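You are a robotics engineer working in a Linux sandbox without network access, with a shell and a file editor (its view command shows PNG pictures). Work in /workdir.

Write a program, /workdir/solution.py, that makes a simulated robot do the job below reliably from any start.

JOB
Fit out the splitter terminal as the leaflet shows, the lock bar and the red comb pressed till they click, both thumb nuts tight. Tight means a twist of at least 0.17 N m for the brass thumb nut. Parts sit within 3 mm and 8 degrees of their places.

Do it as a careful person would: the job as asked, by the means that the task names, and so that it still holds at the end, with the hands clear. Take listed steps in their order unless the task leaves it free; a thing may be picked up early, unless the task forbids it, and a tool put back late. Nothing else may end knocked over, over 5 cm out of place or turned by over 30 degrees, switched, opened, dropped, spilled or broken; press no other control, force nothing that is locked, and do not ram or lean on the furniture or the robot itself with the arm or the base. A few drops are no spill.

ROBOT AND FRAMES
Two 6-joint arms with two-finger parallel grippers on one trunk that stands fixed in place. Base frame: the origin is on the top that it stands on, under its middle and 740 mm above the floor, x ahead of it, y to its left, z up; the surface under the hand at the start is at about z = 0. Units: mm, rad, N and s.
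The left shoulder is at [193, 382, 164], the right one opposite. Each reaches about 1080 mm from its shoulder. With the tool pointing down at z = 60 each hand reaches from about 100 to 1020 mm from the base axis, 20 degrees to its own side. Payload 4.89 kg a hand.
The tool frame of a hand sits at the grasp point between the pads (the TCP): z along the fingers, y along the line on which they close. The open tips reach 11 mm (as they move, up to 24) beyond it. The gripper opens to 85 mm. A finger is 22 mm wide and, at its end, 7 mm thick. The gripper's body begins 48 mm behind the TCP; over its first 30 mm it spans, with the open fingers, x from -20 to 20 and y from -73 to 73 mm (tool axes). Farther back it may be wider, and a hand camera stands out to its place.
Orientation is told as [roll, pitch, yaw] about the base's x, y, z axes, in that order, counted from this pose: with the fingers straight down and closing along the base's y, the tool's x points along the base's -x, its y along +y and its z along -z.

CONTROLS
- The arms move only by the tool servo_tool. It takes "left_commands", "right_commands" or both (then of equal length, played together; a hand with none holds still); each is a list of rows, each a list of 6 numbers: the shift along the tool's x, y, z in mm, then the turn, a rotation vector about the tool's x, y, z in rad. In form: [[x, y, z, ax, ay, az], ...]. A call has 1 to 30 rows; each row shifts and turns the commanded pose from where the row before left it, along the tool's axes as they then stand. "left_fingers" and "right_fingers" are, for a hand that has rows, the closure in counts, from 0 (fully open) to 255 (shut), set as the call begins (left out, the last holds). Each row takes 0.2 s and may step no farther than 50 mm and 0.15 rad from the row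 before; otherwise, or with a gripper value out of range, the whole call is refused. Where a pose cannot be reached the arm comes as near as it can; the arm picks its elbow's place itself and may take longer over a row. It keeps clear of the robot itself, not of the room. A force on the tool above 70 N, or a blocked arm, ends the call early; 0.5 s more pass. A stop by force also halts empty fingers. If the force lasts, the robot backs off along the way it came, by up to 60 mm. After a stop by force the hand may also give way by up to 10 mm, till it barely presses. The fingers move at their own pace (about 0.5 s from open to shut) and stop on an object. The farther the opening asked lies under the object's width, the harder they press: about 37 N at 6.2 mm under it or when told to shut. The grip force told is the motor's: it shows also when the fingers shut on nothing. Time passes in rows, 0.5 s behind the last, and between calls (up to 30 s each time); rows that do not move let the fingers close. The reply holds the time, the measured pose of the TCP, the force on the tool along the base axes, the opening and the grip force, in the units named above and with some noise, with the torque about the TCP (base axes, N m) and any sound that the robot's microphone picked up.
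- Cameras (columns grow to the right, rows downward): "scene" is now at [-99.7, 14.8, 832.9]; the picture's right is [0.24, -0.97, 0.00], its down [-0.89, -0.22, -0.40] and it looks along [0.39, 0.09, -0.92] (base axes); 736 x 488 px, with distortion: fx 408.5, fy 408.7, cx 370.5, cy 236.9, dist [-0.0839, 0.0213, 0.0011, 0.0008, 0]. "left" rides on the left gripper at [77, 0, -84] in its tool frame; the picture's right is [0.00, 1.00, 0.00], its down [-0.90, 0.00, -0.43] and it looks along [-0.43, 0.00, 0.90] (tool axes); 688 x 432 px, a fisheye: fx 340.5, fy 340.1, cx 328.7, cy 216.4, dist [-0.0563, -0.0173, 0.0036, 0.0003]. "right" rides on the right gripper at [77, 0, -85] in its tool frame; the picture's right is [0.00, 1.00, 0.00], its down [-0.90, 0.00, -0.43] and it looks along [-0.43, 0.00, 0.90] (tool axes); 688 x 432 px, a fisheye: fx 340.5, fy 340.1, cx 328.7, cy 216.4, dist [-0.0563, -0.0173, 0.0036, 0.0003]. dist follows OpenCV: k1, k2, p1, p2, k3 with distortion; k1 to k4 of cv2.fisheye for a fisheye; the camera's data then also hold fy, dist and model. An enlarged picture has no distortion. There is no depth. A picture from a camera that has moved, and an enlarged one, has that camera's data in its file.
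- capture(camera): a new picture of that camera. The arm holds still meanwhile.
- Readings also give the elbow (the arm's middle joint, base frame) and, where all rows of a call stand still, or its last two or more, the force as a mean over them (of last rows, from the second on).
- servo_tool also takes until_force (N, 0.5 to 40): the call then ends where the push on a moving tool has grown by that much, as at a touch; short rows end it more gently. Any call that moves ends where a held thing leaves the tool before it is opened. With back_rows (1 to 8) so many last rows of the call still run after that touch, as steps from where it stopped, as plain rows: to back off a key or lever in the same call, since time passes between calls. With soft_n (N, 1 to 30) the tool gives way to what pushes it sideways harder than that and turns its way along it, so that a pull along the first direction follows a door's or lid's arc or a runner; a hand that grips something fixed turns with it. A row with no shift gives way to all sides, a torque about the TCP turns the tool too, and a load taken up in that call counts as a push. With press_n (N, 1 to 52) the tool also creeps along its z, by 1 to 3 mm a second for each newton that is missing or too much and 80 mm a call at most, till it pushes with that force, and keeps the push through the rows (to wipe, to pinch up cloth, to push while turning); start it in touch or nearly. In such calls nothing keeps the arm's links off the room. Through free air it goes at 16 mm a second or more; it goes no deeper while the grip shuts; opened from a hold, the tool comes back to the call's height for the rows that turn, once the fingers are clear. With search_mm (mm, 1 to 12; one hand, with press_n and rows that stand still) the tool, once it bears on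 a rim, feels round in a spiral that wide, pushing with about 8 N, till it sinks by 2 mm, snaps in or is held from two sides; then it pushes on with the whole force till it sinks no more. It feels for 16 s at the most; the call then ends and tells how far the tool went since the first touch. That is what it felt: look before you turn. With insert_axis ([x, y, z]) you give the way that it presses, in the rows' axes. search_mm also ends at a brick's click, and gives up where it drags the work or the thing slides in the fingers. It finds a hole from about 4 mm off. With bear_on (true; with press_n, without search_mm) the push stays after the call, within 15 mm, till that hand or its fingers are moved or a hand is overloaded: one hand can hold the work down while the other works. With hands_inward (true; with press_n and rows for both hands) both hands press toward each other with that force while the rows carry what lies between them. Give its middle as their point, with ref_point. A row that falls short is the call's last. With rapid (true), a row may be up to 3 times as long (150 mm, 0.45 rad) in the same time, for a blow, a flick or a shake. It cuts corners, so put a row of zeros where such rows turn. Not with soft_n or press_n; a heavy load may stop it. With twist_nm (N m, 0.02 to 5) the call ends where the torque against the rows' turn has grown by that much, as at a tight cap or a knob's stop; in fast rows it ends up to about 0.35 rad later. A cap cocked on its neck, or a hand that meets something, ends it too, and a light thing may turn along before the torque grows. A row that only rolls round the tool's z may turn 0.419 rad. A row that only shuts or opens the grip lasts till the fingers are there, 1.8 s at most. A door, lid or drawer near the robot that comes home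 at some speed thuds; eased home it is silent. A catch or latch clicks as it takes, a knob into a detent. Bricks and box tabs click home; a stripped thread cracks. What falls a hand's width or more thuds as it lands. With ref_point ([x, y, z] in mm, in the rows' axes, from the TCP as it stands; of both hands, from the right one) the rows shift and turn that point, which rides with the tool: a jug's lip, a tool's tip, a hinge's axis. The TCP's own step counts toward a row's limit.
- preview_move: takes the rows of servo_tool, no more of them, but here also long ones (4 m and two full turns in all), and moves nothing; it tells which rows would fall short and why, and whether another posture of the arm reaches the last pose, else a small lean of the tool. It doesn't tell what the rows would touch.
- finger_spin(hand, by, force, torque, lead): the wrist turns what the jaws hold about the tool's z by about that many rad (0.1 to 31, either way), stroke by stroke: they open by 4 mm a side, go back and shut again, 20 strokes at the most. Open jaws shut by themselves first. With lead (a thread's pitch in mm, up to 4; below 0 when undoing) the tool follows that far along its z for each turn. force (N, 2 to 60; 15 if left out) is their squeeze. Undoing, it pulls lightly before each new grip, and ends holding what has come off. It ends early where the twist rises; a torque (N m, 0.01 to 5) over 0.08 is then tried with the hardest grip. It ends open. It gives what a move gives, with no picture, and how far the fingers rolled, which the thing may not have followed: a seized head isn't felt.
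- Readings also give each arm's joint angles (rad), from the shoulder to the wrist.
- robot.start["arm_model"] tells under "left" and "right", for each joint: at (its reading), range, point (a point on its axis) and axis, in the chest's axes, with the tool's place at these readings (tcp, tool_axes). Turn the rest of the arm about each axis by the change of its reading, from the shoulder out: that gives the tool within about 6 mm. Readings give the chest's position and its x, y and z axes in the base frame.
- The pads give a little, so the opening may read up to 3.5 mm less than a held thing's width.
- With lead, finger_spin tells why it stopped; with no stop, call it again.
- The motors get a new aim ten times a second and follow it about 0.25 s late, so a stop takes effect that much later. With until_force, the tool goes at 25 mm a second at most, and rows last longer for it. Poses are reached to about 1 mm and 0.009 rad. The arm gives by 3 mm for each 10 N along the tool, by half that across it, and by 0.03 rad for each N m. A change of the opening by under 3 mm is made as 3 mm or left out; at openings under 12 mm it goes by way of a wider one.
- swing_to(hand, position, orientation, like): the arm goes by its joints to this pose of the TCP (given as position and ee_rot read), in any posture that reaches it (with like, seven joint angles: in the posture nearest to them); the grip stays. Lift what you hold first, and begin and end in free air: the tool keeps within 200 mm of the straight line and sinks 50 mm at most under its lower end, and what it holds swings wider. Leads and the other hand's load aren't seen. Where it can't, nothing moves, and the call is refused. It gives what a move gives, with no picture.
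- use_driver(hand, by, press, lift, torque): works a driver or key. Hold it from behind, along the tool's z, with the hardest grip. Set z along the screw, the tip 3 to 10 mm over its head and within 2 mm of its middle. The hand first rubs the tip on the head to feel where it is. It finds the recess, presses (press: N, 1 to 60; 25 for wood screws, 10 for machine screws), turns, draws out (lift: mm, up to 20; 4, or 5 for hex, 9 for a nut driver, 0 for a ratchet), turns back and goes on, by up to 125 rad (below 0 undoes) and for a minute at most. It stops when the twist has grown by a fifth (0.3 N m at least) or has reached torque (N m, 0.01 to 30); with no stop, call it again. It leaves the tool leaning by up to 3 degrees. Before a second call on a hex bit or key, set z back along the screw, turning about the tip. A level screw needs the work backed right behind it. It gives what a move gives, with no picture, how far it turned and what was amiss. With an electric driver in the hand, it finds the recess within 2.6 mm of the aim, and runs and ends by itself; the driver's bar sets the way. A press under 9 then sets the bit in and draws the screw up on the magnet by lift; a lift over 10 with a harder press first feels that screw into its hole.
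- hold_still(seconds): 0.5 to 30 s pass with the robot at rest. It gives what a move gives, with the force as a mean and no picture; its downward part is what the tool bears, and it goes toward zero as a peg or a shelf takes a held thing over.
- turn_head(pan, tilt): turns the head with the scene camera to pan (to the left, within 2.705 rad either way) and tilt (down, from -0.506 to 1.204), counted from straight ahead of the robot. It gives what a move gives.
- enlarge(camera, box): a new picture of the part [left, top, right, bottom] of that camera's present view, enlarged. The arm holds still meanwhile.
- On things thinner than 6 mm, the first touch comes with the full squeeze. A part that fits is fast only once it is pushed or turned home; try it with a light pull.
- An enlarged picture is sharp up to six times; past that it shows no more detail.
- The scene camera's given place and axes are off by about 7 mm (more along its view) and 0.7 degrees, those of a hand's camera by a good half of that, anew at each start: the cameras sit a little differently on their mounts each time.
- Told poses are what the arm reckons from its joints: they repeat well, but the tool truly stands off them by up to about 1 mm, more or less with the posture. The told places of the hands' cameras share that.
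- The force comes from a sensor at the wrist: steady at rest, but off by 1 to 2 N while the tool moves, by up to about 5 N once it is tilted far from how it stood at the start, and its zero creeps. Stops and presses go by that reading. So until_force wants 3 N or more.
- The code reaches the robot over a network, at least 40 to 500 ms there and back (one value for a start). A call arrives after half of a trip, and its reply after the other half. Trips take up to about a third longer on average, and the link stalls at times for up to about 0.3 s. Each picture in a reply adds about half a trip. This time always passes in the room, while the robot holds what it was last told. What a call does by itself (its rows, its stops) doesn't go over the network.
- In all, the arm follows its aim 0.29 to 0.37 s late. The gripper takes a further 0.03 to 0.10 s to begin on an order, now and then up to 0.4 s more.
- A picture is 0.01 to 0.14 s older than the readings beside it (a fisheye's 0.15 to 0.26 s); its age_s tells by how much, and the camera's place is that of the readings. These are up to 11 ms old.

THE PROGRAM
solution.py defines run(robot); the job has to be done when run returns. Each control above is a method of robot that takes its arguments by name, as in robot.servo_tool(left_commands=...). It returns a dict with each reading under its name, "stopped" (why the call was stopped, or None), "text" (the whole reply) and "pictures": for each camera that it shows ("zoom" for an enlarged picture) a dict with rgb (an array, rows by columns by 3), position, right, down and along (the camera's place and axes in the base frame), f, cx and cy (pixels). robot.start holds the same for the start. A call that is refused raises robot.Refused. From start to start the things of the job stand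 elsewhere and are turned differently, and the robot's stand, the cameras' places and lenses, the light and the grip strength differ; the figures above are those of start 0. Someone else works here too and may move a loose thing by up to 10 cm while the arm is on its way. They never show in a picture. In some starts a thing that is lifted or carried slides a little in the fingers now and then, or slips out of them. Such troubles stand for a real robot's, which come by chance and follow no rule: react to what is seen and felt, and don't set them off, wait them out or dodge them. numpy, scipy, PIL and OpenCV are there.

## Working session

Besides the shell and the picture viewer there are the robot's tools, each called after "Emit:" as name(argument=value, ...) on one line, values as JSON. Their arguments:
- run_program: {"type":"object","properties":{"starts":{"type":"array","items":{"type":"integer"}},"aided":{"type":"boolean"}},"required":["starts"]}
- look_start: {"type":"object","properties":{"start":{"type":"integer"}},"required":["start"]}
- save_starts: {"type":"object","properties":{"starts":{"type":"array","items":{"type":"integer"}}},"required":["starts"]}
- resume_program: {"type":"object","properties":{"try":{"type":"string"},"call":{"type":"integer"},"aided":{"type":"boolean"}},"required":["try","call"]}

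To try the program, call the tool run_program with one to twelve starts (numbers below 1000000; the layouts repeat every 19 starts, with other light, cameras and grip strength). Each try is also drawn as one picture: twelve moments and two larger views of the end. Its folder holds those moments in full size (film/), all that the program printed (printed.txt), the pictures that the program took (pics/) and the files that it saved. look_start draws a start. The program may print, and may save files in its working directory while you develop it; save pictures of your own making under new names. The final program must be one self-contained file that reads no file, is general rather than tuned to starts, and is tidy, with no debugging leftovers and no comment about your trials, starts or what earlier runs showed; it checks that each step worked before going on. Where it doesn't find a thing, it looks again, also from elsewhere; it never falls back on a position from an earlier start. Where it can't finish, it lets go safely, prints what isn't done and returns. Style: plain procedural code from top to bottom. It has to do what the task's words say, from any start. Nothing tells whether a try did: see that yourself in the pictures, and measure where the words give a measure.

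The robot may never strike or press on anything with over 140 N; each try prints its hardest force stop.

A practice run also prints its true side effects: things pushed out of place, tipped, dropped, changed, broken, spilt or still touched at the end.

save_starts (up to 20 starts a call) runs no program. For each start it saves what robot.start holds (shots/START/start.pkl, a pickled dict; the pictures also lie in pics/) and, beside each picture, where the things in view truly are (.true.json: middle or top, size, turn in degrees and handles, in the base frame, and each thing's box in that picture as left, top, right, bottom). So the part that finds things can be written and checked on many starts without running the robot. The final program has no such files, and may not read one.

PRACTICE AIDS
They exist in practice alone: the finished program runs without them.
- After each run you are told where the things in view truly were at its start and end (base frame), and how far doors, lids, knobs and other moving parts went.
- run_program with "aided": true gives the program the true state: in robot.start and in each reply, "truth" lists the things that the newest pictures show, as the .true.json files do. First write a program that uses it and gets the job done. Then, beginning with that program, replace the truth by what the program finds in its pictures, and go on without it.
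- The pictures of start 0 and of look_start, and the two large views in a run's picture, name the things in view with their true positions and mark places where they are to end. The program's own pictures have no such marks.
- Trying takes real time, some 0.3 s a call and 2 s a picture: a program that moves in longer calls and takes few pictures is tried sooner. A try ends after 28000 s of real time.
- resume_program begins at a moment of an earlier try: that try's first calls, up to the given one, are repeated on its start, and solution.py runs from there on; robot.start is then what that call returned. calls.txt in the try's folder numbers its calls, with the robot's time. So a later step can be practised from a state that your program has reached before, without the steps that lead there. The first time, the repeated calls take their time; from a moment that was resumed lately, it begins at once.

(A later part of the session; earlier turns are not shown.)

View /workdir/v/a.png

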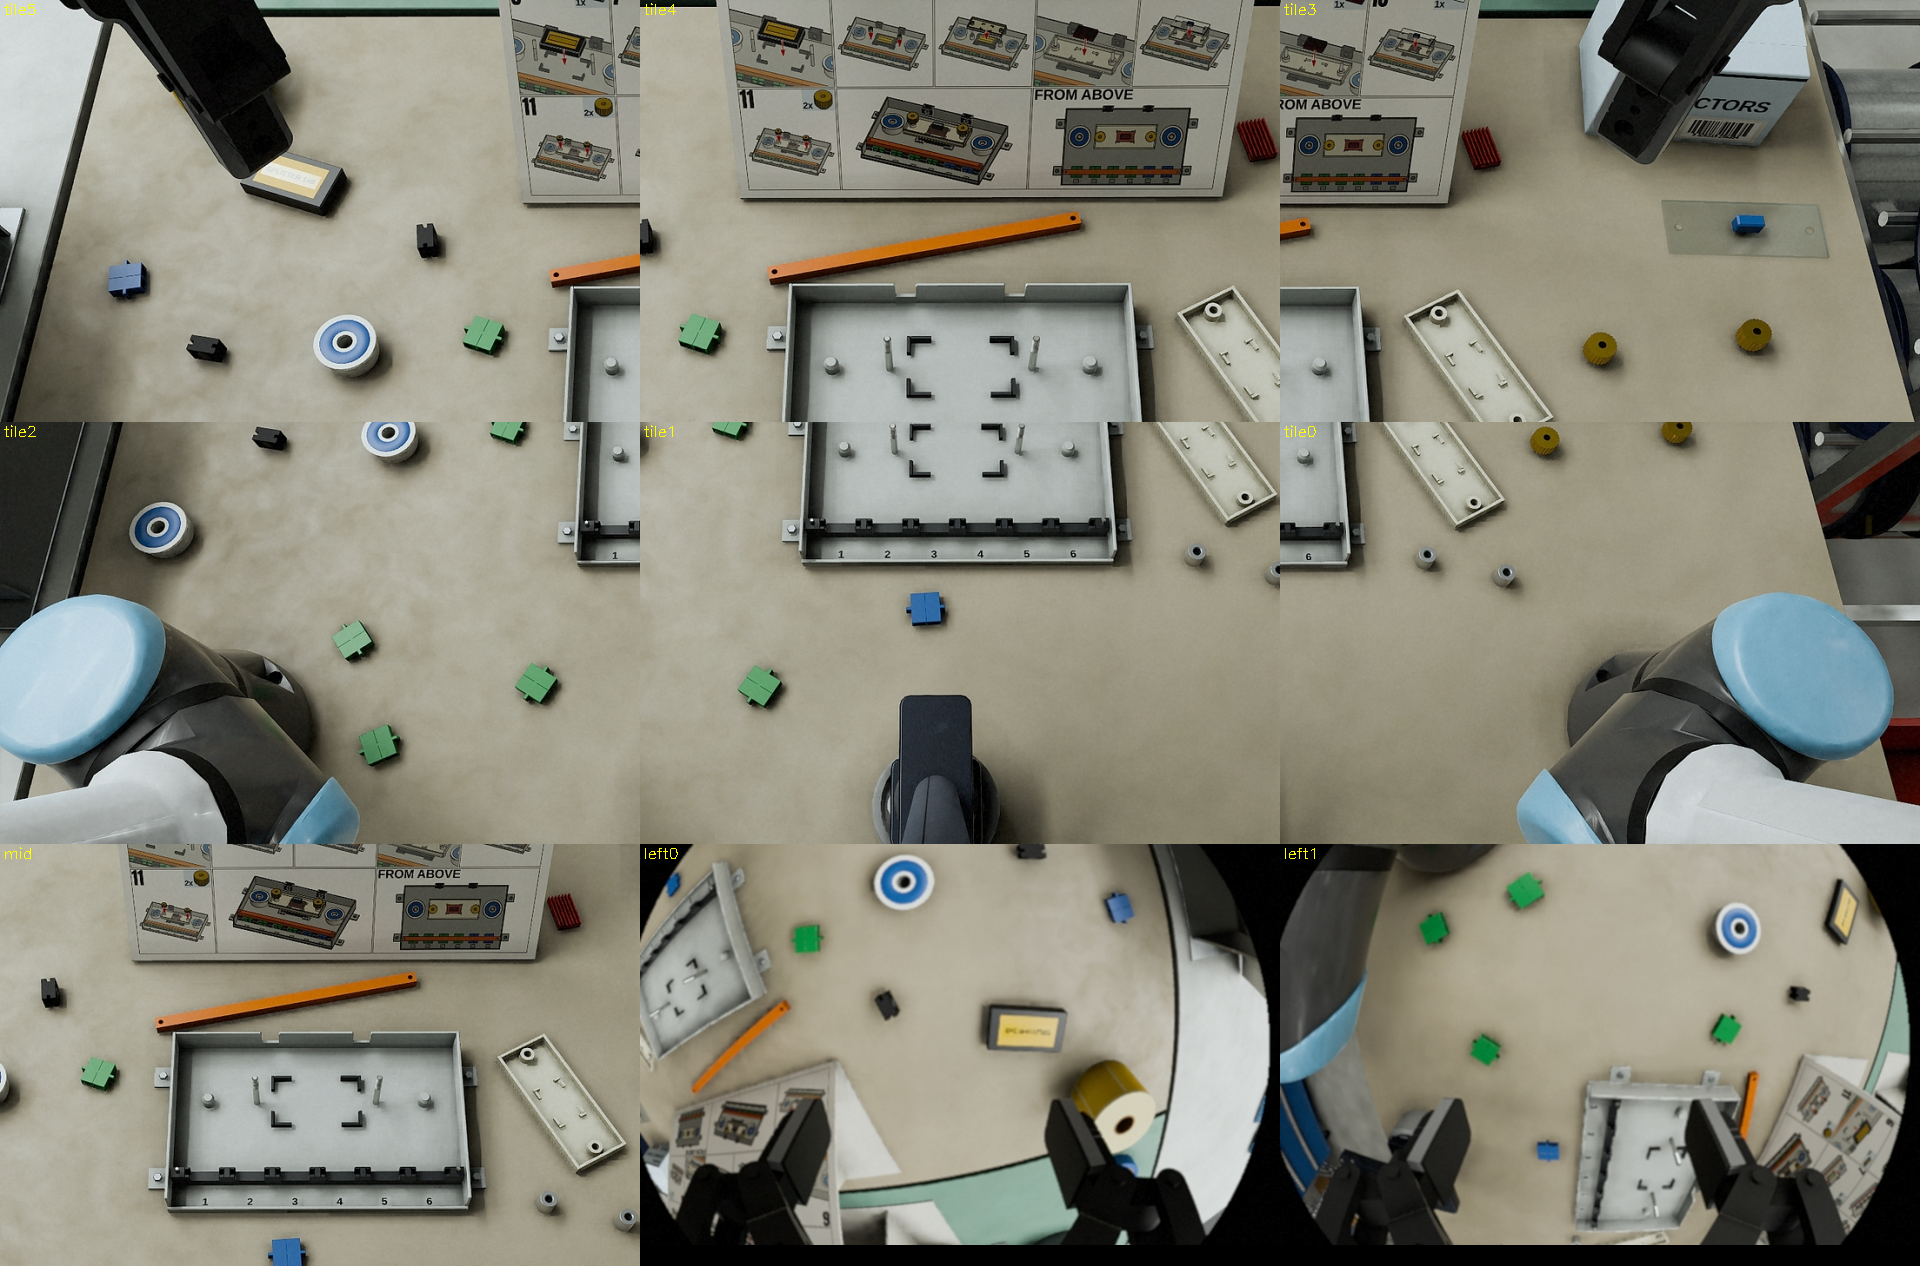

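```bash
cd /workdir && ls && wc -l src/*.py exp.py tools/*.py && cat src/a_base.py src/b_models.py src/c_vision.py
```

```text
exp.py
meas
pics
runs
shots
solution.py
src
start0
tools
v
   58 src/a_base.py
   75 src/b_models.py
  171 src/c_vision.py
   61 src/d_find.py
  221 src/e_arm.py
   77 src/f_look.py
   25 exp.py
   24 tools/dev.py
  105 tools/dims.py
   92 tools/fit0.py
   36 tools/geo.py
   12 tools/h1.py
   27 tools/h2.py
   19 tools/h3.py
   32 tools/kin.py
    9 tools/mont.py
   37 tools/mv.py
   14 tools/p1.py
   10 tools/pm.py
    7 tools/truth.py
 1112 total
"""Fit out the splitter terminal: find the parts, seat them in the leaflet's order, check each."""
import itertools
from types import SimpleNamespace

import cv2
import numpy as np
from scipy.optimize import least_squares
from scipy.spatial import ConvexHull
from scipy.spatial.transform import Rotation

# All that is known at the moment: the robot, its last reply, the bench and the parts.
now = SimpleNamespace()


# ---------------------------------------------------------------- poses (4 x 4, mm and rad)

def pose(shift=(0, 0, 0), turn=(0, 0, 0)):
    T = np.eye(4)
    T[:3, :3] = cv2.Rodrigues(np.array(turn, float))[0]
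    T[:3, 3] = shift
    return T


def flat(x=0, y=0, z=0, yaw=0):
    return pose((x, y, z), (0, 0, yaw))


def twist(six):
    return pose(six[:3], six[3:])


def six_of(T):
    return np.r_[T[:3, 3], Rotation.from_matrix(T[:3, :3]).as_rotvec()]


def inv(T):
    return np.linalg.inv(T)


def carry(T, points):
    return np.asarray(points, float) @ T[:3, :3].T + T[:3, 3]


def yaw_of(T):
    return np.arctan2(T[1, 0], T[0, 0])


def apart(A, B):
    """Distance between two poses, seen from above."""
    return np.hypot(*(A[:2, 3] - B[:2, 3]))


def unit(v):
    return v / np.maximum(np.linalg.norm(v, axis=-1, keepdims=True), 1e-9)


DOWN = pose(turn=(0, np.pi, 0))


# ---------------------------------------------------------------- shapes of the things

def rect(x0, x1, y0, y1, z):
    return [(x0, y0, z), (x1, y0, z), (x1, y1, z), (x0, y1, z)]


def ring(x, y, r, z, corners=32):
    return [(x + r * np.cos(a), y + r * np.sin(a), z)
            for a in np.arange(corners) * 2 * np.pi / corners]


def box(x0, x1, y0, y1, z0, z1):
    return rect(x0, x1, y0, y1, z0) + rect(x0, x1, y0, y1, z1)


def rod(x, y, r, z0, z1):
    return ring(x, y, r, z0) + ring(x, y, r, z1)


def both(solids):
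    return solids + [np.array(s) * (1, -1, 1) for s in solids]


def four(solids):
    return both(solids + [np.array(s) * (-1, 1, 1) for s in solids])


def shape(solids, marks=()):
    """Edges of convex solids and of flat outlines drawn on them, with the faces at each edge."""
    ends, faces, owner, hulls = [], [], [], []
    for k, solid in enumerate(solids):
        hull = ConvexHull(solid)
        hulls.append(np.unique(hull.equations.round(6), axis=0))
        for f, (corners, neighbours) in enumerate(zip(hull.simplices, hull.neighbors)):
            for c, g in enumerate(neighbours):
                a, b = hull.equations[f, :3], hull.equations[g, :3]
                if g > f and a @ b < 0.9999:
                    ends.append(hull.points[np.delete(corners, c)])
                    faces.append((a, b))
                    owner.append(k)
    for mark in marks:
        for a, b in zip(mark, np.roll(mark, 1, axis=0)):
            ends.append((a, b))
            faces.append(((0, 0, 1), (0, 0, 0)))
            owner.append(-1)
    return SimpleNamespace(ends=np.array(ends, float), faces=np.array(faces, float),
                           owner=np.array(owner), hulls=hulls)


def housing_shape():
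    """Origin on the bench between the two studs, x toward the back wall, y to the left."""
    solids = both([
        rod(0, 58, 2.95, 3, 51) + ring(0, 58, 2, 51.9),                              # stud
        rod(0, 105, 6, 3, 11.8) + ring(0, 105, 4, 14.8),                             # peg
        rod(-83, 129.1, 2, 22.5, 29.8) + ring(-83, 129.1, 1.2, 31.3),                # pin
        box(-112, 65, 137.3, 139.5, 3, 29),                                          # side wall
        box(62, 65, 53.5, 137.3, 3, 27) + rect(62.45, 64.55, 54.65, 137.3, 29),      # back wall
        box(62, 65, 36.5, 53.5, 3, 12.8)])                                           # notch
    solids += four([
        box(23.55, 26.95, 24.1, 40.5, 3, 7) + rect(24.6, 26.95, 24.1, 40.5, 8.8),    # brackets
        box(12.1, 26.95, 40.5, 43.9, 3, 7) + rect(12.1, 26.95, 41.55, 43.9, 8.8)])
    solids += [box(62, 65, -36.5, 36.5, 3, 27) + rect(62.45, 64.55, -35.35, 35.35, 29),
               box(-115.1, -112.1, -137.3, 137.3, 3, 8.6),                           # front wall
               box(-87.95, -78.05, -135.2, 135.2, 3, 12.1)]                          # port rail
    solids += both([box(-87.95, -78.05, 123.5, 135.2, 12.1, 22.5)])
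    solids += [box(-87.95, -78.05, y - 2.5, y + 2.5, 12.1, 22.5) for y in (-84, -42, 0, 42, 84)]
    for port in (21, 63, 105):
        jaws = four([box(1.9, 4.95, 13.3, 18.5, 12.1, 20.6) + rect(3, 4.95, 14.45, 18.5, 22.5)])
        solids += both([jaw + np.array((-83, port, 0)) for jaw in jaws])
    return shape(solids)


HOUSING = housing_shape()
LEAFLET_LEAN = pose(turn=(0, 0.35, 0))

# ---------------------------------------------------------------- fitting shapes to pictures

def as_view(picture, camera):
    """A picture with the pose of its camera, as told, and the camera's name."""
    u, _, vt = np.linalg.svd(np.array([picture[k] for k in ("right", "down", "along")], float).T)
    told = pose(picture["position"])
    told[:3, :3] = u @ vt
    return dict(picture, told=told, eye=told @ now.mount[camera], camera=camera, screens=[])


def pixels(view, points):
    """Where points of the camera's frame show in the picture."""
    x, y, z = np.moveaxis(points, -1, 0)
    k = view.get("dist")
    if view.get("model") == "fisheye":
        r = np.hypot(x, y) + 1e-9
        t = np.minimum(np.arctan2(r, z), 1.5)
        s = t * np.polyval([*k[::-1], 1], t * t) / r
        x, y = x * s, y * s
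    else:
        x, y = x / np.maximum(z, 1e-3), y / np.maximum(z, 1e-3)
        if view.get("model") == "radial":
            r2 = x * x + y * y
            s = np.polyval([k[4], k[1], k[0], 1], r2)
            x, y = (x * s + 2 * k[2] * x * y + k[3] * (r2 + 2 * x * x),
                    y * s + 2 * k[3] * x * y + k[2] * (r2 + 2 * y * y))
    return np.stack([view["f"] * x + view["cx"], view.get("fy", view["f"]) * y + view["cy"]], -1)


def shown(view, T, points):
    return pixels(view, carry(inv(view["eye"]) @ T, points))


def framed(view, uv):
    rows, columns = view["rgb"].shape[:2]
    return ((uv > 4) & (uv < (columns - 5, rows - 5))).all(-1)


def sample(image, uv):
    uv = np.asarray(uv, np.float32)
    return cv2.remap(image, uv[..., 0], uv[..., 1], cv2.INTER_LINEAR, borderMode=cv2.BORDER_REPLICATE)


def smoothed(view, sigma):
    if ("smooth", sigma) not in view:
        root = np.sqrt(view["rgb"].astype(np.float32) + 4)
        view["smooth", sigma] = cv2.GaussianBlur(root, (0, 0), sigma)
    return view["smooth", sigma]


def behind(hull, eye, points, skin):
    """Which points a convex solid, grown by skin, hides from the eye."""
    rate = (points - eye) @ hull[:, :3].T
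    t = (skin - hull[:, :3] @ eye - hull[:, 3]) / np.where(np.abs(rate) < 1e-9, 1e-9, rate)
    return np.where(rate < 0, t, 0).max(1, initial=0) < np.where(rate >= 0, t, 1).min(1, initial=1)


def screened(view, points):
    """Which points (base frame) lie behind the things known to stand before the camera."""
    hidden = np.zeros(len(points), bool)
    for model, T in view["screens"]:
        eye, local = carry(inv(T), view["eye"][:3, 3]), carry(inv(T), points)
        for hull in model.hulls:
            hidden |= behind(hull, eye, local, 0.3)
    return hidden


def outline(model, view, T, spacing):
    """Points on the model's visible edges, with the edges' directions and the points' weights."""
    eye = carry(inv(T), view["eye"][:3, 3])
    a, b = model.ends[:, 0], model.ends[:, 1]
    facing = np.einsum("ijk,ik->ij", model.faces, eye - a) > 0
    sharp = (model.faces[:, 0] * model.faces[:, 1]).sum(1) < 0.9
    edges = np.flatnonzero(np.where(sharp, facing.any(1), facing[:, 0] != facing[:, 1]))
    across = np.linalg.norm(np.cross(b - a, unit(eye - a)), axis=1)
    length = (across * view["f"] / np.linalg.norm(eye - a, axis=1) / spacing)[edges]
    count = np.clip(length, 1, 200).astype(int)
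    edge, weight = np.repeat(edges, count), np.repeat(np.minimum(length, 1), count)
    share = (np.arange(count.sum()) - np.repeat(count.cumsum() - count, count) + 0.5)
    points = a[edge] + (share / np.repeat(count, count))[:, None] * (b - a)[edge]
    keep = np.flatnonzero(framed(view, shown(view, T, points)))
    keep = keep[~screened(view, carry(T, points[keep]))]
    for k, hull in enumerate(model.hulls):
        owner = model.owner[edge[keep]]
        skin = np.where(owner < 0, -0.05, 0.02)[:, None]
        keep = keep[~behind(hull, eye, points[keep], skin) | (owner == k)]
    return points[keep], unit(b - a)[edge[keep]], weight[keep]


def normals(view, T, points, ways):
    uv = shown(view, T, points)
    return uv, unit(shown(view, T, points + 0.05 * ways) - uv)[:, ::-1] * (1, -1)


def edge_matches(model, view, T, reach, spacing=6):
    """For each point of the outline, the picture's edge next to it, within about reach pixels."""
    points, ways, weight = outline(model, view, T, spacing)
    if len(points) < 8:
        return None
    uv, normal = normals(view, T, points, ways)
    sigma = 0.8 if reach < 4 else 1.3 if reach < 12 else 2.5
    step = 0.6 * sigma
    offsets = np.arange(-int(reach / step) - 2, int(reach / step) + 3) * step
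    line = uv[:, None] + offsets[:, None] * normal[:, None]
    along = (normal[:, ::-1] * (1, -1))[:, None]
    profile = sum(sample(smoothed(view, sigma), line + s * along) for s in (-2, 0, 2)) / 3
    slope = np.linalg.norm(profile[:, 2:] - profile[:, :-2], axis=2)
    before, here, after, offsets = slope[:, :-2], slope[:, 1:-1], slope[:, 2:], offsets[2:-2]
    peaks = np.where((here >= before) & (here > after), here, 0)
    best = np.arange(len(uv)), (peaks * np.exp(-(offsets / reach) ** 2)).argmax(1)
    bend = np.minimum(before - 2 * here + after, -1e-6)
    off = offsets[best[1]] + step * np.clip(0.5 * (before - after) / bend, -0.5, 0.5)[best]
    return SimpleNamespace(points=points, normal=normal, uv=uv + off[:, None] * normal, off=off,
                           weight=weight * np.clip((peaks[best] - 0.15) / 0.8, 0, 1), total=weight.sum())


def adjust(model, views, place, sigma, reaches, spacing=6):
    """Least squares on edges. place(view, x) gives the model's pose in that view's camera frame
    for the unknowns x, which are expected within about sigma of zero."""
    sigma = np.array(sigma, float)
    x = np.zeros(len(sigma))
    for reach in reaches:
        rows = []
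        for view in views:
            found = edge_matches(model, view, view["eye"] @ place(view, x), reach, spacing)
            if found:
                error = np.array([
                    ((pixels(view, carry(place(view, x + d), found.points)) - found.uv) * found.normal).sum(1)
                    for d in np.vstack([0 * sigma, np.diag(sigma) * 0.01])])
                rows.append(((error[1:] - error[0]).T * 100, error[0], found.weight))
        if not rows:
            break
        J, error, weight = map(np.concatenate, zip(*rows))
        change = np.zeros(len(x))
        for width in (0.7, 0.42, 0.28, 0.21):
            w = weight / (1 + ((error + J @ change) / (width * reach)) ** 2) ** 2 / (0.7 * reach) ** 2
            change = -np.linalg.solve(J.T @ (J * w[:, None]) + np.eye(len(x)), J.T @ (w * error) + x / sigma)
        x = x + change * sigma
    return x


def agreement(model, view, T, within=1.2):
    """The share of the model's visible edges that the picture confirms."""
    found = edge_matches(model, view, T, 2.5 * within)
    return found.weight[np.abs(found.off) < within].sum() / found.total if found else 0


def fit(model, view, T, sigma, reaches=(5, 3.5, 2.5, 2)):
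    x = adjust(model, [view], lambda v, x: inv(v["eye"]) @ T @ twist(x), sigma, reaches)
    return T @ twist(x)


def search(model, view, starts, radius, step):
    """The best of these poses, each tried on a grid of level shifts (mm)."""
    grain = max(1.0, round(0.5 * step * view["f"] / np.linalg.norm(starts[0][:3, 3] - view["eye"][:3, 3]), 1))
    slopes = [cv2.Sobel(smoothed(view, grain), -1, 1 - k, k) * grain / 8 for k in (0, 1)]
    line = np.arange(-radius, radius + 0.01, step)
    shifts = np.array([(x, y, 0) for x in line for y in line])
    best, top = starts[0], 0
    for T in starts:
        points, ways, weight = outline(model, view, T, 4 * grain)
        if len(points) < 8:
            continue
        normal = normals(view, T, points, ways)[1]
        uv = shown(view, np.eye(4), carry(T, points) + shifts[:, None])
        slope = sum(sample(slopes[k], uv) * normal[:, k, None] for k in (0, 1))
        score = np.minimum(np.linalg.norm(slope, axis=2), 0.8) @ weight / weight.sum()
        if score.max() > top:
            best, top = pose(shifts[score.argmax()]) @ T, score.max()
    return best
```

```bash
cd /workdir && cat src/d_find.py src/e_arm.py src/f_look.py exp.py tools/dev.py
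```

```text
# ---------------------------------------------------------------- finding things

def top_view(view, area, z, grain):
    """The picture laid on a level plane: its points, their log colour and which of them show."""
    x, y = np.meshgrid(np.arange(*area[:2], grain), np.arange(*area[2:], grain))
    points = np.stack([x, y, 0 * x + z], -1)
    uv = shown(view, np.eye(4), points)
    return points, np.log(sample(smoothed(view, 0.8), uv) ** 2 + 4), framed(view, uv)


def spots(paint, points, half, turns, least):
    """Places (x, y, yaw) where a rectangle of paint stands out from its surroundings, best first."""
    grain = points[0, 1, 0] - points[0, 0, 0]
    band = max(1.5 * grain, 0.3 * min(half))
    n = int((np.hypot(*half) + band) / grain) + 1
    x, y = np.mgrid[-n:n + 1, -n:n + 1][::-1] * grain
    scores = []
    for a in turns:
        out = np.maximum(np.abs(x * np.cos(a) + y * np.sin(a)) - half[0],
                         np.abs(y * np.cos(a) - x * np.sin(a)) - half[1])
        inside, around = out <= 0, (out > 0) & (out < band)
        scores.append(cv2.filter2D(paint.astype(np.float32), -1, inside / inside.sum() - around / around.sum()))
    best, turn = np.max(scores, 0), np.argmax(scores, 0)
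    width = 2 * int(min(half) / grain) + 3
    peaks = np.argwhere((best >= cv2.dilate(best, np.ones((width, width)))) & (best > least))
    peaks = sorted(map(tuple, peaks), key=lambda at: -best[at])
    return [(*points[at][:2], turns[turn[at]]) for at in peaks]


def find_housing(view):
    """The housing's pose from a picture of the whole bench, and how well it agrees."""
    points, colour, seen = top_view(view, (0, 700, -550, 550), 10, 6.0)
    blueness = colour[..., 2] - colour[..., 0]
    grey = np.clip((blueness - np.percentile(blueness[seen], 30)) / 0.2, 0, 1) * seen
    best = (None, 0)
    for x, y, yaw in spots(grey, points, (90, 140), np.radians(np.arange(-90, 90, 5)), 0.15)[:4]:
        for turn in (0, np.pi):
            T = search(HOUSING, view, [flat(x, y, 0, yaw + turn + a) @ flat(25) for a in (-0.05, 0, 0.05)], 18, 3)
            T = fit(HOUSING, view, T, (5, 5, 4, 0.005, 0.005, 0.03))
            best = max(best, (T, agreement(HOUSING, view, T)), key=lambda found: found[1])
    return best


def find_leaflet(view, housing):
    """The middle of the foot of the leaflet behind the housing, found by its white margin."""
    def margin(out):
        foot = [(0, y, -out) for y in np.linspace(-195, 195, 20)]
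        sides = [(0, y * (210 + out), z) for y in (-1, 1) for z in np.linspace(10, 80, 10)]
        return carry(LEAFLET_LEAN, foot + sides)

    colour = np.log(smoothed(view, 1.3) ** 2 + 4)
    blueness = colour[..., 2] - colour[..., 0]
    shifts = np.array([(x, y, 0) for x in range(110, 240, 2) for y in range(-90, 91, 3)])
    best = (None, 0)
    for yaw in np.radians(np.arange(-9, 10)):
        inner, outer = (sample(blueness, shown(view, housing, carry(flat(yaw=yaw), margin(out)) + shifts[:, None]))
                        for out in (-4, 4))
        score = np.clip((inner - outer) / 0.12, -1, 1).mean(1)
        best = max(best, (housing @ flat(*shifts[score.argmax()], yaw), score.max()), key=lambda found: found[1])
    return best

# ---------------------------------------------------------------- the arms and the room they need

SIDES = {"left": 1, "right": -1}
UP = np.array([0.0, 0.0, 1.0])


def other(hand):
    return "left" if hand == "right" else "right"


def tool(hand):
    turn = Rotation.from_euler("xyz", now.reply[hand + "_ee_rot"]).as_rotvec()
    return pose(now.reply[hand + "_position"], turn) @ DOWN


def opening(hand):
    return now.reply[hand + "_gripper_width"]


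def tip_depth(width):
    """How far the finger tips reach beyond the TCP at this opening."""
    return np.sqrt(57.1 ** 2 - (width / 2 - 4.9) ** 2) - 32


def links(hand, tcp, axis):
    """The arm's joints, elbow up, for rows of TCP positions and tool axes."""
    side = SIDES[hand]
    shoulder = np.array([60.0, 420 * side, 164]) + 0 * tcp
    wrist = tcp - 242 * axis
    x, y, _ = (wrist - shoulder).T
    heading = np.arctan2(y, x) + side * np.arcsin(134 / np.maximum(np.hypot(x, y), 134))
    ahead = np.stack([np.cos(heading), np.sin(heading), 0 * x], 1)
    inward = side * np.cross(ahead, UP)
    across = side * np.cross(axis, inward)
    fifth = unit(across)
    span = wrist + 100 * fifth - shoulder
    u, v = (span * ahead).sum(1), span[:, 2]
    bend = np.arccos(np.clip((u * u + v * v - 425 ** 2 - 392.2 ** 2) / (2 * 425 * 392.2), -1, 1))
    lift = np.arctan2(u, v) - np.arctan2(392.2 * np.sin(bend), 425 + 392.2 * np.cos(bend))
    elbow = shoulder + 425 * (np.sin(lift)[:, None] * ahead + np.cos(lift)[:, None] * UP)
    free = ((np.hypot(x, y) > 165) & (np.abs(heading) < 2.5) & (bend > 0.3) & (bend < 2.745)
            & (lift > -1.3) & (np.linalg.norm(across, axis=1) > 0.5))
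    return SimpleNamespace(shoulder=shoulder, elbow=elbow, wrist=wrist, fifth=fifth, inward=inward, free=free)


def stance_of(hand, poses):
    """Tool poses as rows of position, lean (two numbers) and the last joint's angle."""
    x, axis, tcp = poses[:, :3, 0], poses[:, :3, 2], poses[:, :3, 3]
    fifth = links(hand, tcp, axis).fifth
    spin = np.arctan2((np.cross(fifth, x) * axis).sum(1), (fifth * x).sum(1))
    return np.c_[tcp, -axis[:, :2], spin]


def poses_of(hand, stances):
    tcp, lean, spin = stances[:, :3], stances[:, 3:5], stances[:, 5:]
    axis = -np.c_[lean, np.sqrt(1 - (lean ** 2).sum(1))]
    fifth = links(hand, tcp, axis).fifth
    x = np.cos(spin) * fifth + np.sin(spin) * np.cross(axis, fifth)
    poses = np.tile(np.eye(4), (len(tcp), 1, 1))
    poses[:, :3] = np.stack([x, np.cross(axis, x), axis, tcp], 2)
    return poses


def hand_balls(width):
    """Balls (x, y, z, radius) that fill the gripper and its camera, in the tool frame."""
    tip, y = tip_depth(width), width / 2
    finger = [(x, y + 3.5, tip - 3.5, 3.5) for x in (-8, -2.7, 2.7, 8)]
    finger += [(x, y + 6.7, tip - z, 6.7) for x in (-5, 5) for z in (12, 22, 33)]
    finger += [(0, y + 14, tip - 55, 20), (0, 40 + width / 7, width / 3 - 73, 22), (0, 46, -85, 24)]
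    body = [(0, 0, -80, 38), (0, 0, -110, 42), (0, 0, -145, 42), (-40, 0, -88, 19), (-40, 0, -115, 19),
            (55, 0, -112, 20), (81, -10, -99, 25), (81, 10, -99, 25)]
    return np.vstack([finger, np.array(finger) * (1, -1, 1, 1), body])


def arm_balls(hand, poses, carried):
    """Balls that fill the arm, as its root, its middle and its end with what that carries."""
    axis, tcp = poses[:, :3, 2], poses[:, :3, 3]
    a = links(hand, tcp, axis)
    side, first = a.inward, a.wrist + 100 * a.fifth
    root = [(a.shoulder - 120 * UP, 72), (a.shoulder - 60 * UP, 62), (a.shoulder + 10 * UP, 62)]
    root += [(a.shoulder + d * side, 62) for d in (60, 110, 160)]
    root += [(a.shoulder + 138 * side + t * (a.elbow - a.shoulder), 55) for t in np.linspace(0.12, 0.88, 7)]
    middle = [(a.elbow + d * side, 60) for d in (160, 80, 7)]
    middle += [(a.elbow + 7 * side + t * (first - 134 * side - a.elbow), 44) for t in np.linspace(0.12, 1, 8)]
    middle += [(first - d * side, 43) for d in (145, 60, 0)]
    end = [(a.wrist + 50 * a.fifth, 42), (a.wrist - 15 * axis, 44), (a.wrist + 45 * axis, 42)]
    end += [(poses[:, :3, :3] @ ball[:3] + tcp, ball[3]) for ball in carried]
    return [np.stack([np.c_[p, np.full(len(p), r)] for p, r in group], 1) for group in (root, middle, end)], a.free


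def mast_balls():
    pan = now.reply["head pan, tilt"][0]
    c, s = np.cos(pan), np.sin(pan)
    balls = [(0, 0, 10, 56), (0, 0, 55, 42)] + [(d * c, d * s, 92, 26) for d in (-25, 0, 27, 54)]
    balls += [(-100 * t * c, -100 * t * s, 100 + 730 * t, 28 + 50 * t) for t in np.linspace(0.04, 1, 18)]
    return np.array([balls])


def ball_gap(A, B):
    between = np.linalg.norm(A[:, :, None, :3] - B[:, None, :, :3], axis=-1)
    return (between - A[:, :, None, 3] - B[:, None, :, 3]).min((1, 2))


def block(T, x0, x1, y0, y1, z0, z1):
    """A box-shaped obstacle: the transform into its own frame and its half sizes."""
    low, high = np.array([x0, y0, z0]), np.array([x1, y1, z1])
    return inv(T @ pose((low + high) / 2)), (high - low) / 2


def block_gap(balls, blocks):
    gap = np.full(len(balls), 99.0)
    for into, half in blocks:
        out = np.abs(carry(into, balls[..., :3])) - half
        distance = np.linalg.norm(np.maximum(out, 0), axis=-1) + np.minimum(out.max(-1), 0)
        gap = np.minimum(gap, (distance - balls[..., 3]).min(1))
    return gap


def room_left(hand, poses, carried, beside=None):
    """For each tool pose, the millimetres to spare toward the robot itself and the furniture."""
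    poses = np.reshape(poses, (-1, 4, 4))
    (root, middle, end), free = arm_balls(hand, poses, carried)
    there = tool(other(hand)) if beside is None else beside
    partner = np.hstack(arm_balls(other(hand), there[None], hand_balls(85))[0])
    moving = np.hstack([root[:, 3:], middle, end])
    spare = np.min([ball_gap(end, root) - 27, ball_gap(moving, partner) - 27,
                    ball_gap(moving, mast_balls()) - 4, block_gap(moving, now.furniture) - 6], 0)
    return np.where(free & (np.abs(stance_of(hand, poses)[:, 5]) < 2.97), spare, -99)


# ---------------------------------------------------------------- moving

def call(control, **arguments):
    now.reply = {**now.reply, **getattr(now.robot, control)(**arguments)}
    return now.reply


def rows_through(poses):
    return [six_of(inv(A) @ B).tolist() for A, B in zip(poses, poses[1:])]


def servo(hand, rows, width=None, **options):
    """Play rows; width (mm) is the opening to ask for. Returns why the robot stopped, or None."""
    if width is not None:
        options[hand + "_fingers"] = int(np.clip(round((85.2 - width) * 3), 0, 255))
    for first in range(0, len(rows), 30):
        if call("servo_tool", **{hand + "_commands": rows[first:first + 30]}, **options)["stopped"]:
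            break
    return now.reply["stopped"]


def straight(hand, goal, step=25, rest=0, **options):
    """Go straight to the goal in rows of at most step mm, then stand for rest rows."""
    start = tool(hand)
    way = six_of(inv(start) @ goal)
    n = int(max(np.linalg.norm(way[:3]) / step, np.linalg.norm(way[3:]) / 0.12)) + 1
    rows = rows_through([start @ twist(way * k / n) for k in range(n + 1)])
    return servo(hand, rows + [[0] * 6] * rest, **options)


def path_through(hand, stances):
    """Tool poses along a chain of stances, near enough to each other to be the ends of rows."""
    path = [stances[:1]]
    for a, b in zip(stances, stances[1:]):
        poses = poses_of(hand, np.linspace(a, b, 25))
        steps = np.array([six_of(inv(A) @ B) for A, B in zip(poses, poses[1:])])
        size = np.maximum(np.linalg.norm(steps[:, :3], axis=1) / 40, np.linalg.norm(steps[:, 3:], axis=1) / 0.125)
        gone = np.r_[0, np.cumsum(size + 1e-6)]
        share = np.interp(np.linspace(0, gone[-1], int(gone[-1]) + 2)[1:], gone, np.linspace(0, 1, 25))
        path.append(a + share[:, None] * (b - a))
    return poses_of(hand, np.vstack(path))


def route(hand, goal, carried, beside=None):
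    """Free poses from where the hand is to the goal, above all that lies on the bench, or None."""
    def spare(poses):
        low = block_gap(arm_balls(hand, poses, carried)[0][2], now.low_ground)
        return np.minimum(room_left(hand, poses, carried, beside), low)

    ends = np.array([tool(hand), goal])
    first, last = stance_of(hand, ends)
    least = min(0, spare(ends).min()) - 1
    dice = np.random.default_rng(0)
    for attempt in range(250):
        shares = [(), (0.5,), (0, 1), (0.3, 0.7)][attempt and attempt % 3 + 1]
        vias = np.array([first + share * (last - first) for share in shares]).reshape(-1, 6)
        size = min(25 + 3 * attempt, 180)
        vias[:, :3] += dice.normal((0, 0, 0.6), 0.5, (len(vias), 3)) * size
        vias[:, 3:] *= dice.uniform(0.3, 1.1, (len(vias), 3)) ** (attempt > 10)
        stances = np.vstack([first, vias, last])
        if spare(poses_of(hand, stances)).min() > least:
            path = path_through(hand, stances)
            if spare(path).min() > least:
                return path
    return None


def carried_by(hand):
    return hand_balls(opening(hand))


def travel(hand, goal, width=None):
    """Go to the goal by a free way. Returns whether the hand got there."""
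    for _ in range(3):
        path = route(hand, goal, carried_by(hand))
        if path is None or servo(hand, rows_through(path), width):
            return False
        miss = six_of(inv(goal) @ tool(hand))
        if np.linalg.norm(miss[:3]) < 8 and np.linalg.norm(miss[3:]) < 0.04:
            return True
    return False


def rest_pose(hand):
    """High up, with the shoulder turned away from the work."""
    return flat(150, 170 * SIDES[hand], 560, -0.8 * SIDES[hand]) @ DOWN


def rest(hand):
    return np.linalg.norm(tool(hand)[:3, 3] - rest_pose(hand)[:3, 3]) < 15 or travel(hand, rest_pose(hand))

# ---------------------------------------------------------------- looking

def finger_screen(width):
    tip, y = tip_depth(width), width / 2
    return shape(both([
        box(-12, 12, y - 0.5, y + 8.5, tip - 40, tip + 1),
        rect(-13, 13, y + 3, y + 15, tip - 5) + rect(-20, 20, y - 2, y + 34, tip - 50) + rect(-20, 20, 0, 73, -70)]))


def snap(camera, place=None, corners=None):
    """A new picture: the whole one, or enlarged to the corners (points in the frame of place)."""
    if place is None:
        view = now.wide[camera] = as_view(call("capture", camera=camera)["pictures"][camera], camera)
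    else:
        wide = now.wide[camera]
        told = tool(camera) @ now.on_tool[camera] if camera in SIDES else wide["told"]
        uv = shown(dict(wide, eye=told @ now.mount[camera]), place, corners)
        size = np.array(wide["rgb"].shape[1::-1])
        low = np.clip(uv.min(0), 0, size - 40)
        high = np.clip(uv.max(0), low + 40, size)
        reply = call("enlarge", camera=camera, box=[int(v) for v in (*low, *high)])
        view = as_view(reply["pictures"]["zoom"], camera)
    if camera in SIDES:
        view["screens"] = [(finger_screen(opening(camera)), tool(camera))]
    return view


def set_furniture(leaflet=None):
    """What the arms keep away from. The bench's fixtures stand at fixed places round the housing."""
    H = now.housing
    now.furniture = [block(H, 400, 1200, -900, 900, 0, 320),        # the bench opposite
                     block(H, -500, 400, 636, 1200, 0, 280),        # the neighbour's bench
                     block(H, -15, 1200, -1400, -695, -50, 830),    # the reel rack
                     block(H, 250, 345, 433, 528, 0, 84),           # the roll of labels
                     block(H, 238, 400, -565, -350, 0, 115)]        # the box of connectors
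    if leaflet is None:
        now.furniture.append(block(H @ flat(125) @ LEAFLET_LEAN, 0, 120, -280, 280, 0, 310))
    else:
        now.furniture += [block(leaflet @ LEAFLET_LEAN, 0, 10, -211, 211, 0, 315),
                          block(leaflet, 70, 195, -211, 211, 0, 170)]
    now.low_ground = [block(H, -900, 900, -900, 900, -50, 26), block(H, -118, 68, -142, 142, 0, 34),
                      block(H, -8, 8, -66, 66, 0, 56)]


def sight_housing(view, reach):
    """The housing as this picture has it, looked for within reach mm of where it is thought to be."""
    toward = unit(view["eye"][:3, 3] - now.housing[:3, 3])
    T = search(HOUSING, view, [pose(d * toward) @ now.housing for d in range(-18, 19, 6)], reach, 3)
    T = search(HOUSING, view, [pose(d * toward) @ T @ flat(yaw=a) for d in (-3, 0, 3) for a in (-0.02, 0, 0.02)], 3, 1)
    T = fit(HOUSING, view, T, (6, 6, 8, 0.015, 0.015, 0.02), (10, 7, 7, 5, 3.5, 2.5, 2))
    return T if agreement(HOUSING, view, T) > 0.5 else None


def calibrate(hand):
    """Find how the hand's camera sits on its mount, from the housing seen from several sides."""
    sights = []
    for yaw, pitch in ((-0.9, 0), (0, 0.35), (0.9, 0), (0, -0.05), (-0.5, 0.2), (0.5, 0.2)):
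        goal = now.housing @ flat(-30, 0, 0, yaw - 0.5 * SIDES[hand]) @ pose((0, 0, 150), (0, pitch, 0)) @ DOWN
        if len(sights) < 4 and room_left(hand, goal, hand_balls(85))[0] > 0 and travel(hand, goal, 85):
            straight(hand, goal, rest=2)
            view = snap(hand, now.housing, box(-115, 65, -140, 140, 0, 30))
            seen = sight_housing(view, 36)
            if seen is not None:
                sights.append((view["told"], inv(view["eye"]) @ seen))
    if len(sights) < 3:
        return False

    def misfit(x):
        H = now.housing @ twist(x[6:])
        errors = [six_of(inv(H) @ told @ twist(x[:6]) @ seen) / np.repeat((0.3, 0.002), 3) for told, seen in sights]
        return np.r_[np.ravel(errors), x[:6] / np.repeat((5, 0.01), 3), six_of(H)[2:5] / (0.4, 0.001, 0.001)]

    solved = least_squares(misfit, np.zeros(12), x_scale=np.tile(np.repeat((1, 0.003), 3), 2), loss="soft_l1")
    now.mount[hand], now.housing = twist(solved.x[:6]), now.housing @ twist(solved.x[6:])
    print(hand, solved.x[:6] * np.repeat((1, 1000), 3), six_of(now.housing) * np.repeat((1, 1000), 3), np.abs(solved.fun).max().round(1))  # DEV
    return True
import pickle
def keep(v,tag): pickle.dump({k:x for k,x in v.items() if not isinstance(k,tuple)},open(tag+'.pkl','wb'))
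def run(robot):
    np.set_printoptions(precision=2,suppress=True,linewidth=170)
    now.robot=robot;now.reply=robot.start;now.mount={c:np.eye(4) for c in('left','right','scene')}
    now.wide={c:as_view(robot.start['pictures'][c],c) for c in now.mount}
    now.on_tool={h:inv(tool(h))@now.wide[h]['told'] for h in SIDES}
    now.housing,a=find_housing(now.wide['scene']);set_furniture()
    for h in SIDES: straight(h,pose((0,0,370-tool(h)[2,3]))@tool(h),40)
    print(rest('left'),calibrate('right'),rest('right'),calibrate('left'))
    H=now.housing
    for k,(x,y,yaw) in enumerate(((120,330,-.3),(-130,250,-1.5),(-20,420,0))):
        g=H@flat(x,y,220,yaw)@DOWN
        if room_left('left',g,hand_balls(85))[0]>0 and travel('left',g): keep(snap('left'),f'left{k}')
    print(rest('left'))
    for k,(x,y,yaw) in enumerate(((120,-330,.3),(-130,-200,1.5))):
        g=H@flat(x,y,220,yaw)@DOWN
        if room_left('right',g,hand_balls(85))[0]>0 and travel('right',g): keep(snap('right'),f'right{k}')
    print(rest('right'))
    call('turn_head',pan=0,tilt=1.2);keep(snap('scene'),'wide')
    v=snap('scene',H,box(-120,260,-290,290,0,30));T=sight_housing(v,30)
    now.mount['scene']=inv(v['told'])@H@inv(T)@v['told'];v['eye']=v['told']@now.mount['scene'];keep(v,'mid')
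    print('scene',six_of(now.mount['scene'])*np.repeat((1,1000),3))
    for k,(x,y) in enumerate(itertools.product((-170,160),(-340,0,340))): keep(snap('scene',H,box(x-190,x+190,y-250,y+250,0,20)),f'tile{k}')
    pickle.dump((H,now.mount,now.reply['time_s']),open('state.pk','wb'))
import sys,glob,pickle,json,time,os
def src(*names):
    g={}
    for f in sorted(glob.glob('/workdir/src/*.py')):
        if not names or os.path.basename(f)[0] in names[0]: exec(compile(open(f).read(),f,'exec'),g)
    return g
import numpy as np,cv2
np.set_printoptions(precision=2,suppress=True,linewidth=170)
def loadpic(f):
    f=f.replace('.png','').replace('.json','')
    p=json.load(open(f+'.json')); p['rgb']=cv2.imread(f+'.png')[...,::-1].copy(); return p
def canvas(view,g=.6,sc=1):
    im=(255*(view['rgb'][...,::-1]/255.)**g).astype(np.uint8); return cv2.resize(im,None,fx=sc,fy=sc,interpolation=cv2.INTER_CUBIC)
def paint(G,im,model,view,T,sc=1,within=1.2):
    o=G['edge_matches'](model,view,T,2.5*within,4)
    if not o: return im
    for (u,v),d,w in zip(o.uv-o.off[:,None]*o.normal,o.off,o.weight): cv2.circle(im,(int(((u+.5)*sc-.5)*16),int(((v+.5)*sc-.5)*16)),12,(0,255,0) if abs(d)<within and w>.1 else (0,0,255),-1,cv2.LINE_AA,4)
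    return im
def sheet(ims,cols,name,size=None):
    if size: ims=[cv2.resize(i,(size,int(size*i.shape[0]/i.shape[1])),interpolation=cv2.INTER_AREA) for i in ims]
    h=max(i.shape[0] for i in ims);w=max(i.shape[1] for i in ims);M=np.zeros((h*((len(ims)+cols-1)//cols),w*cols,3),np.uint8)
    for k,i in enumerate(ims): M[h*(k//cols):h*(k//cols)+i.shape[0],w*(k%cols):w*(k%cols)+i.shape[1]]=i
    cv2.imwrite(name,M)
def label(im,t,at=(3,14),c=(0,255,255)): cv2.putText(im,str(t),(int(at[0]),int(at[1])),0,.45,c,1,cv2.LINE_AA); return im
```

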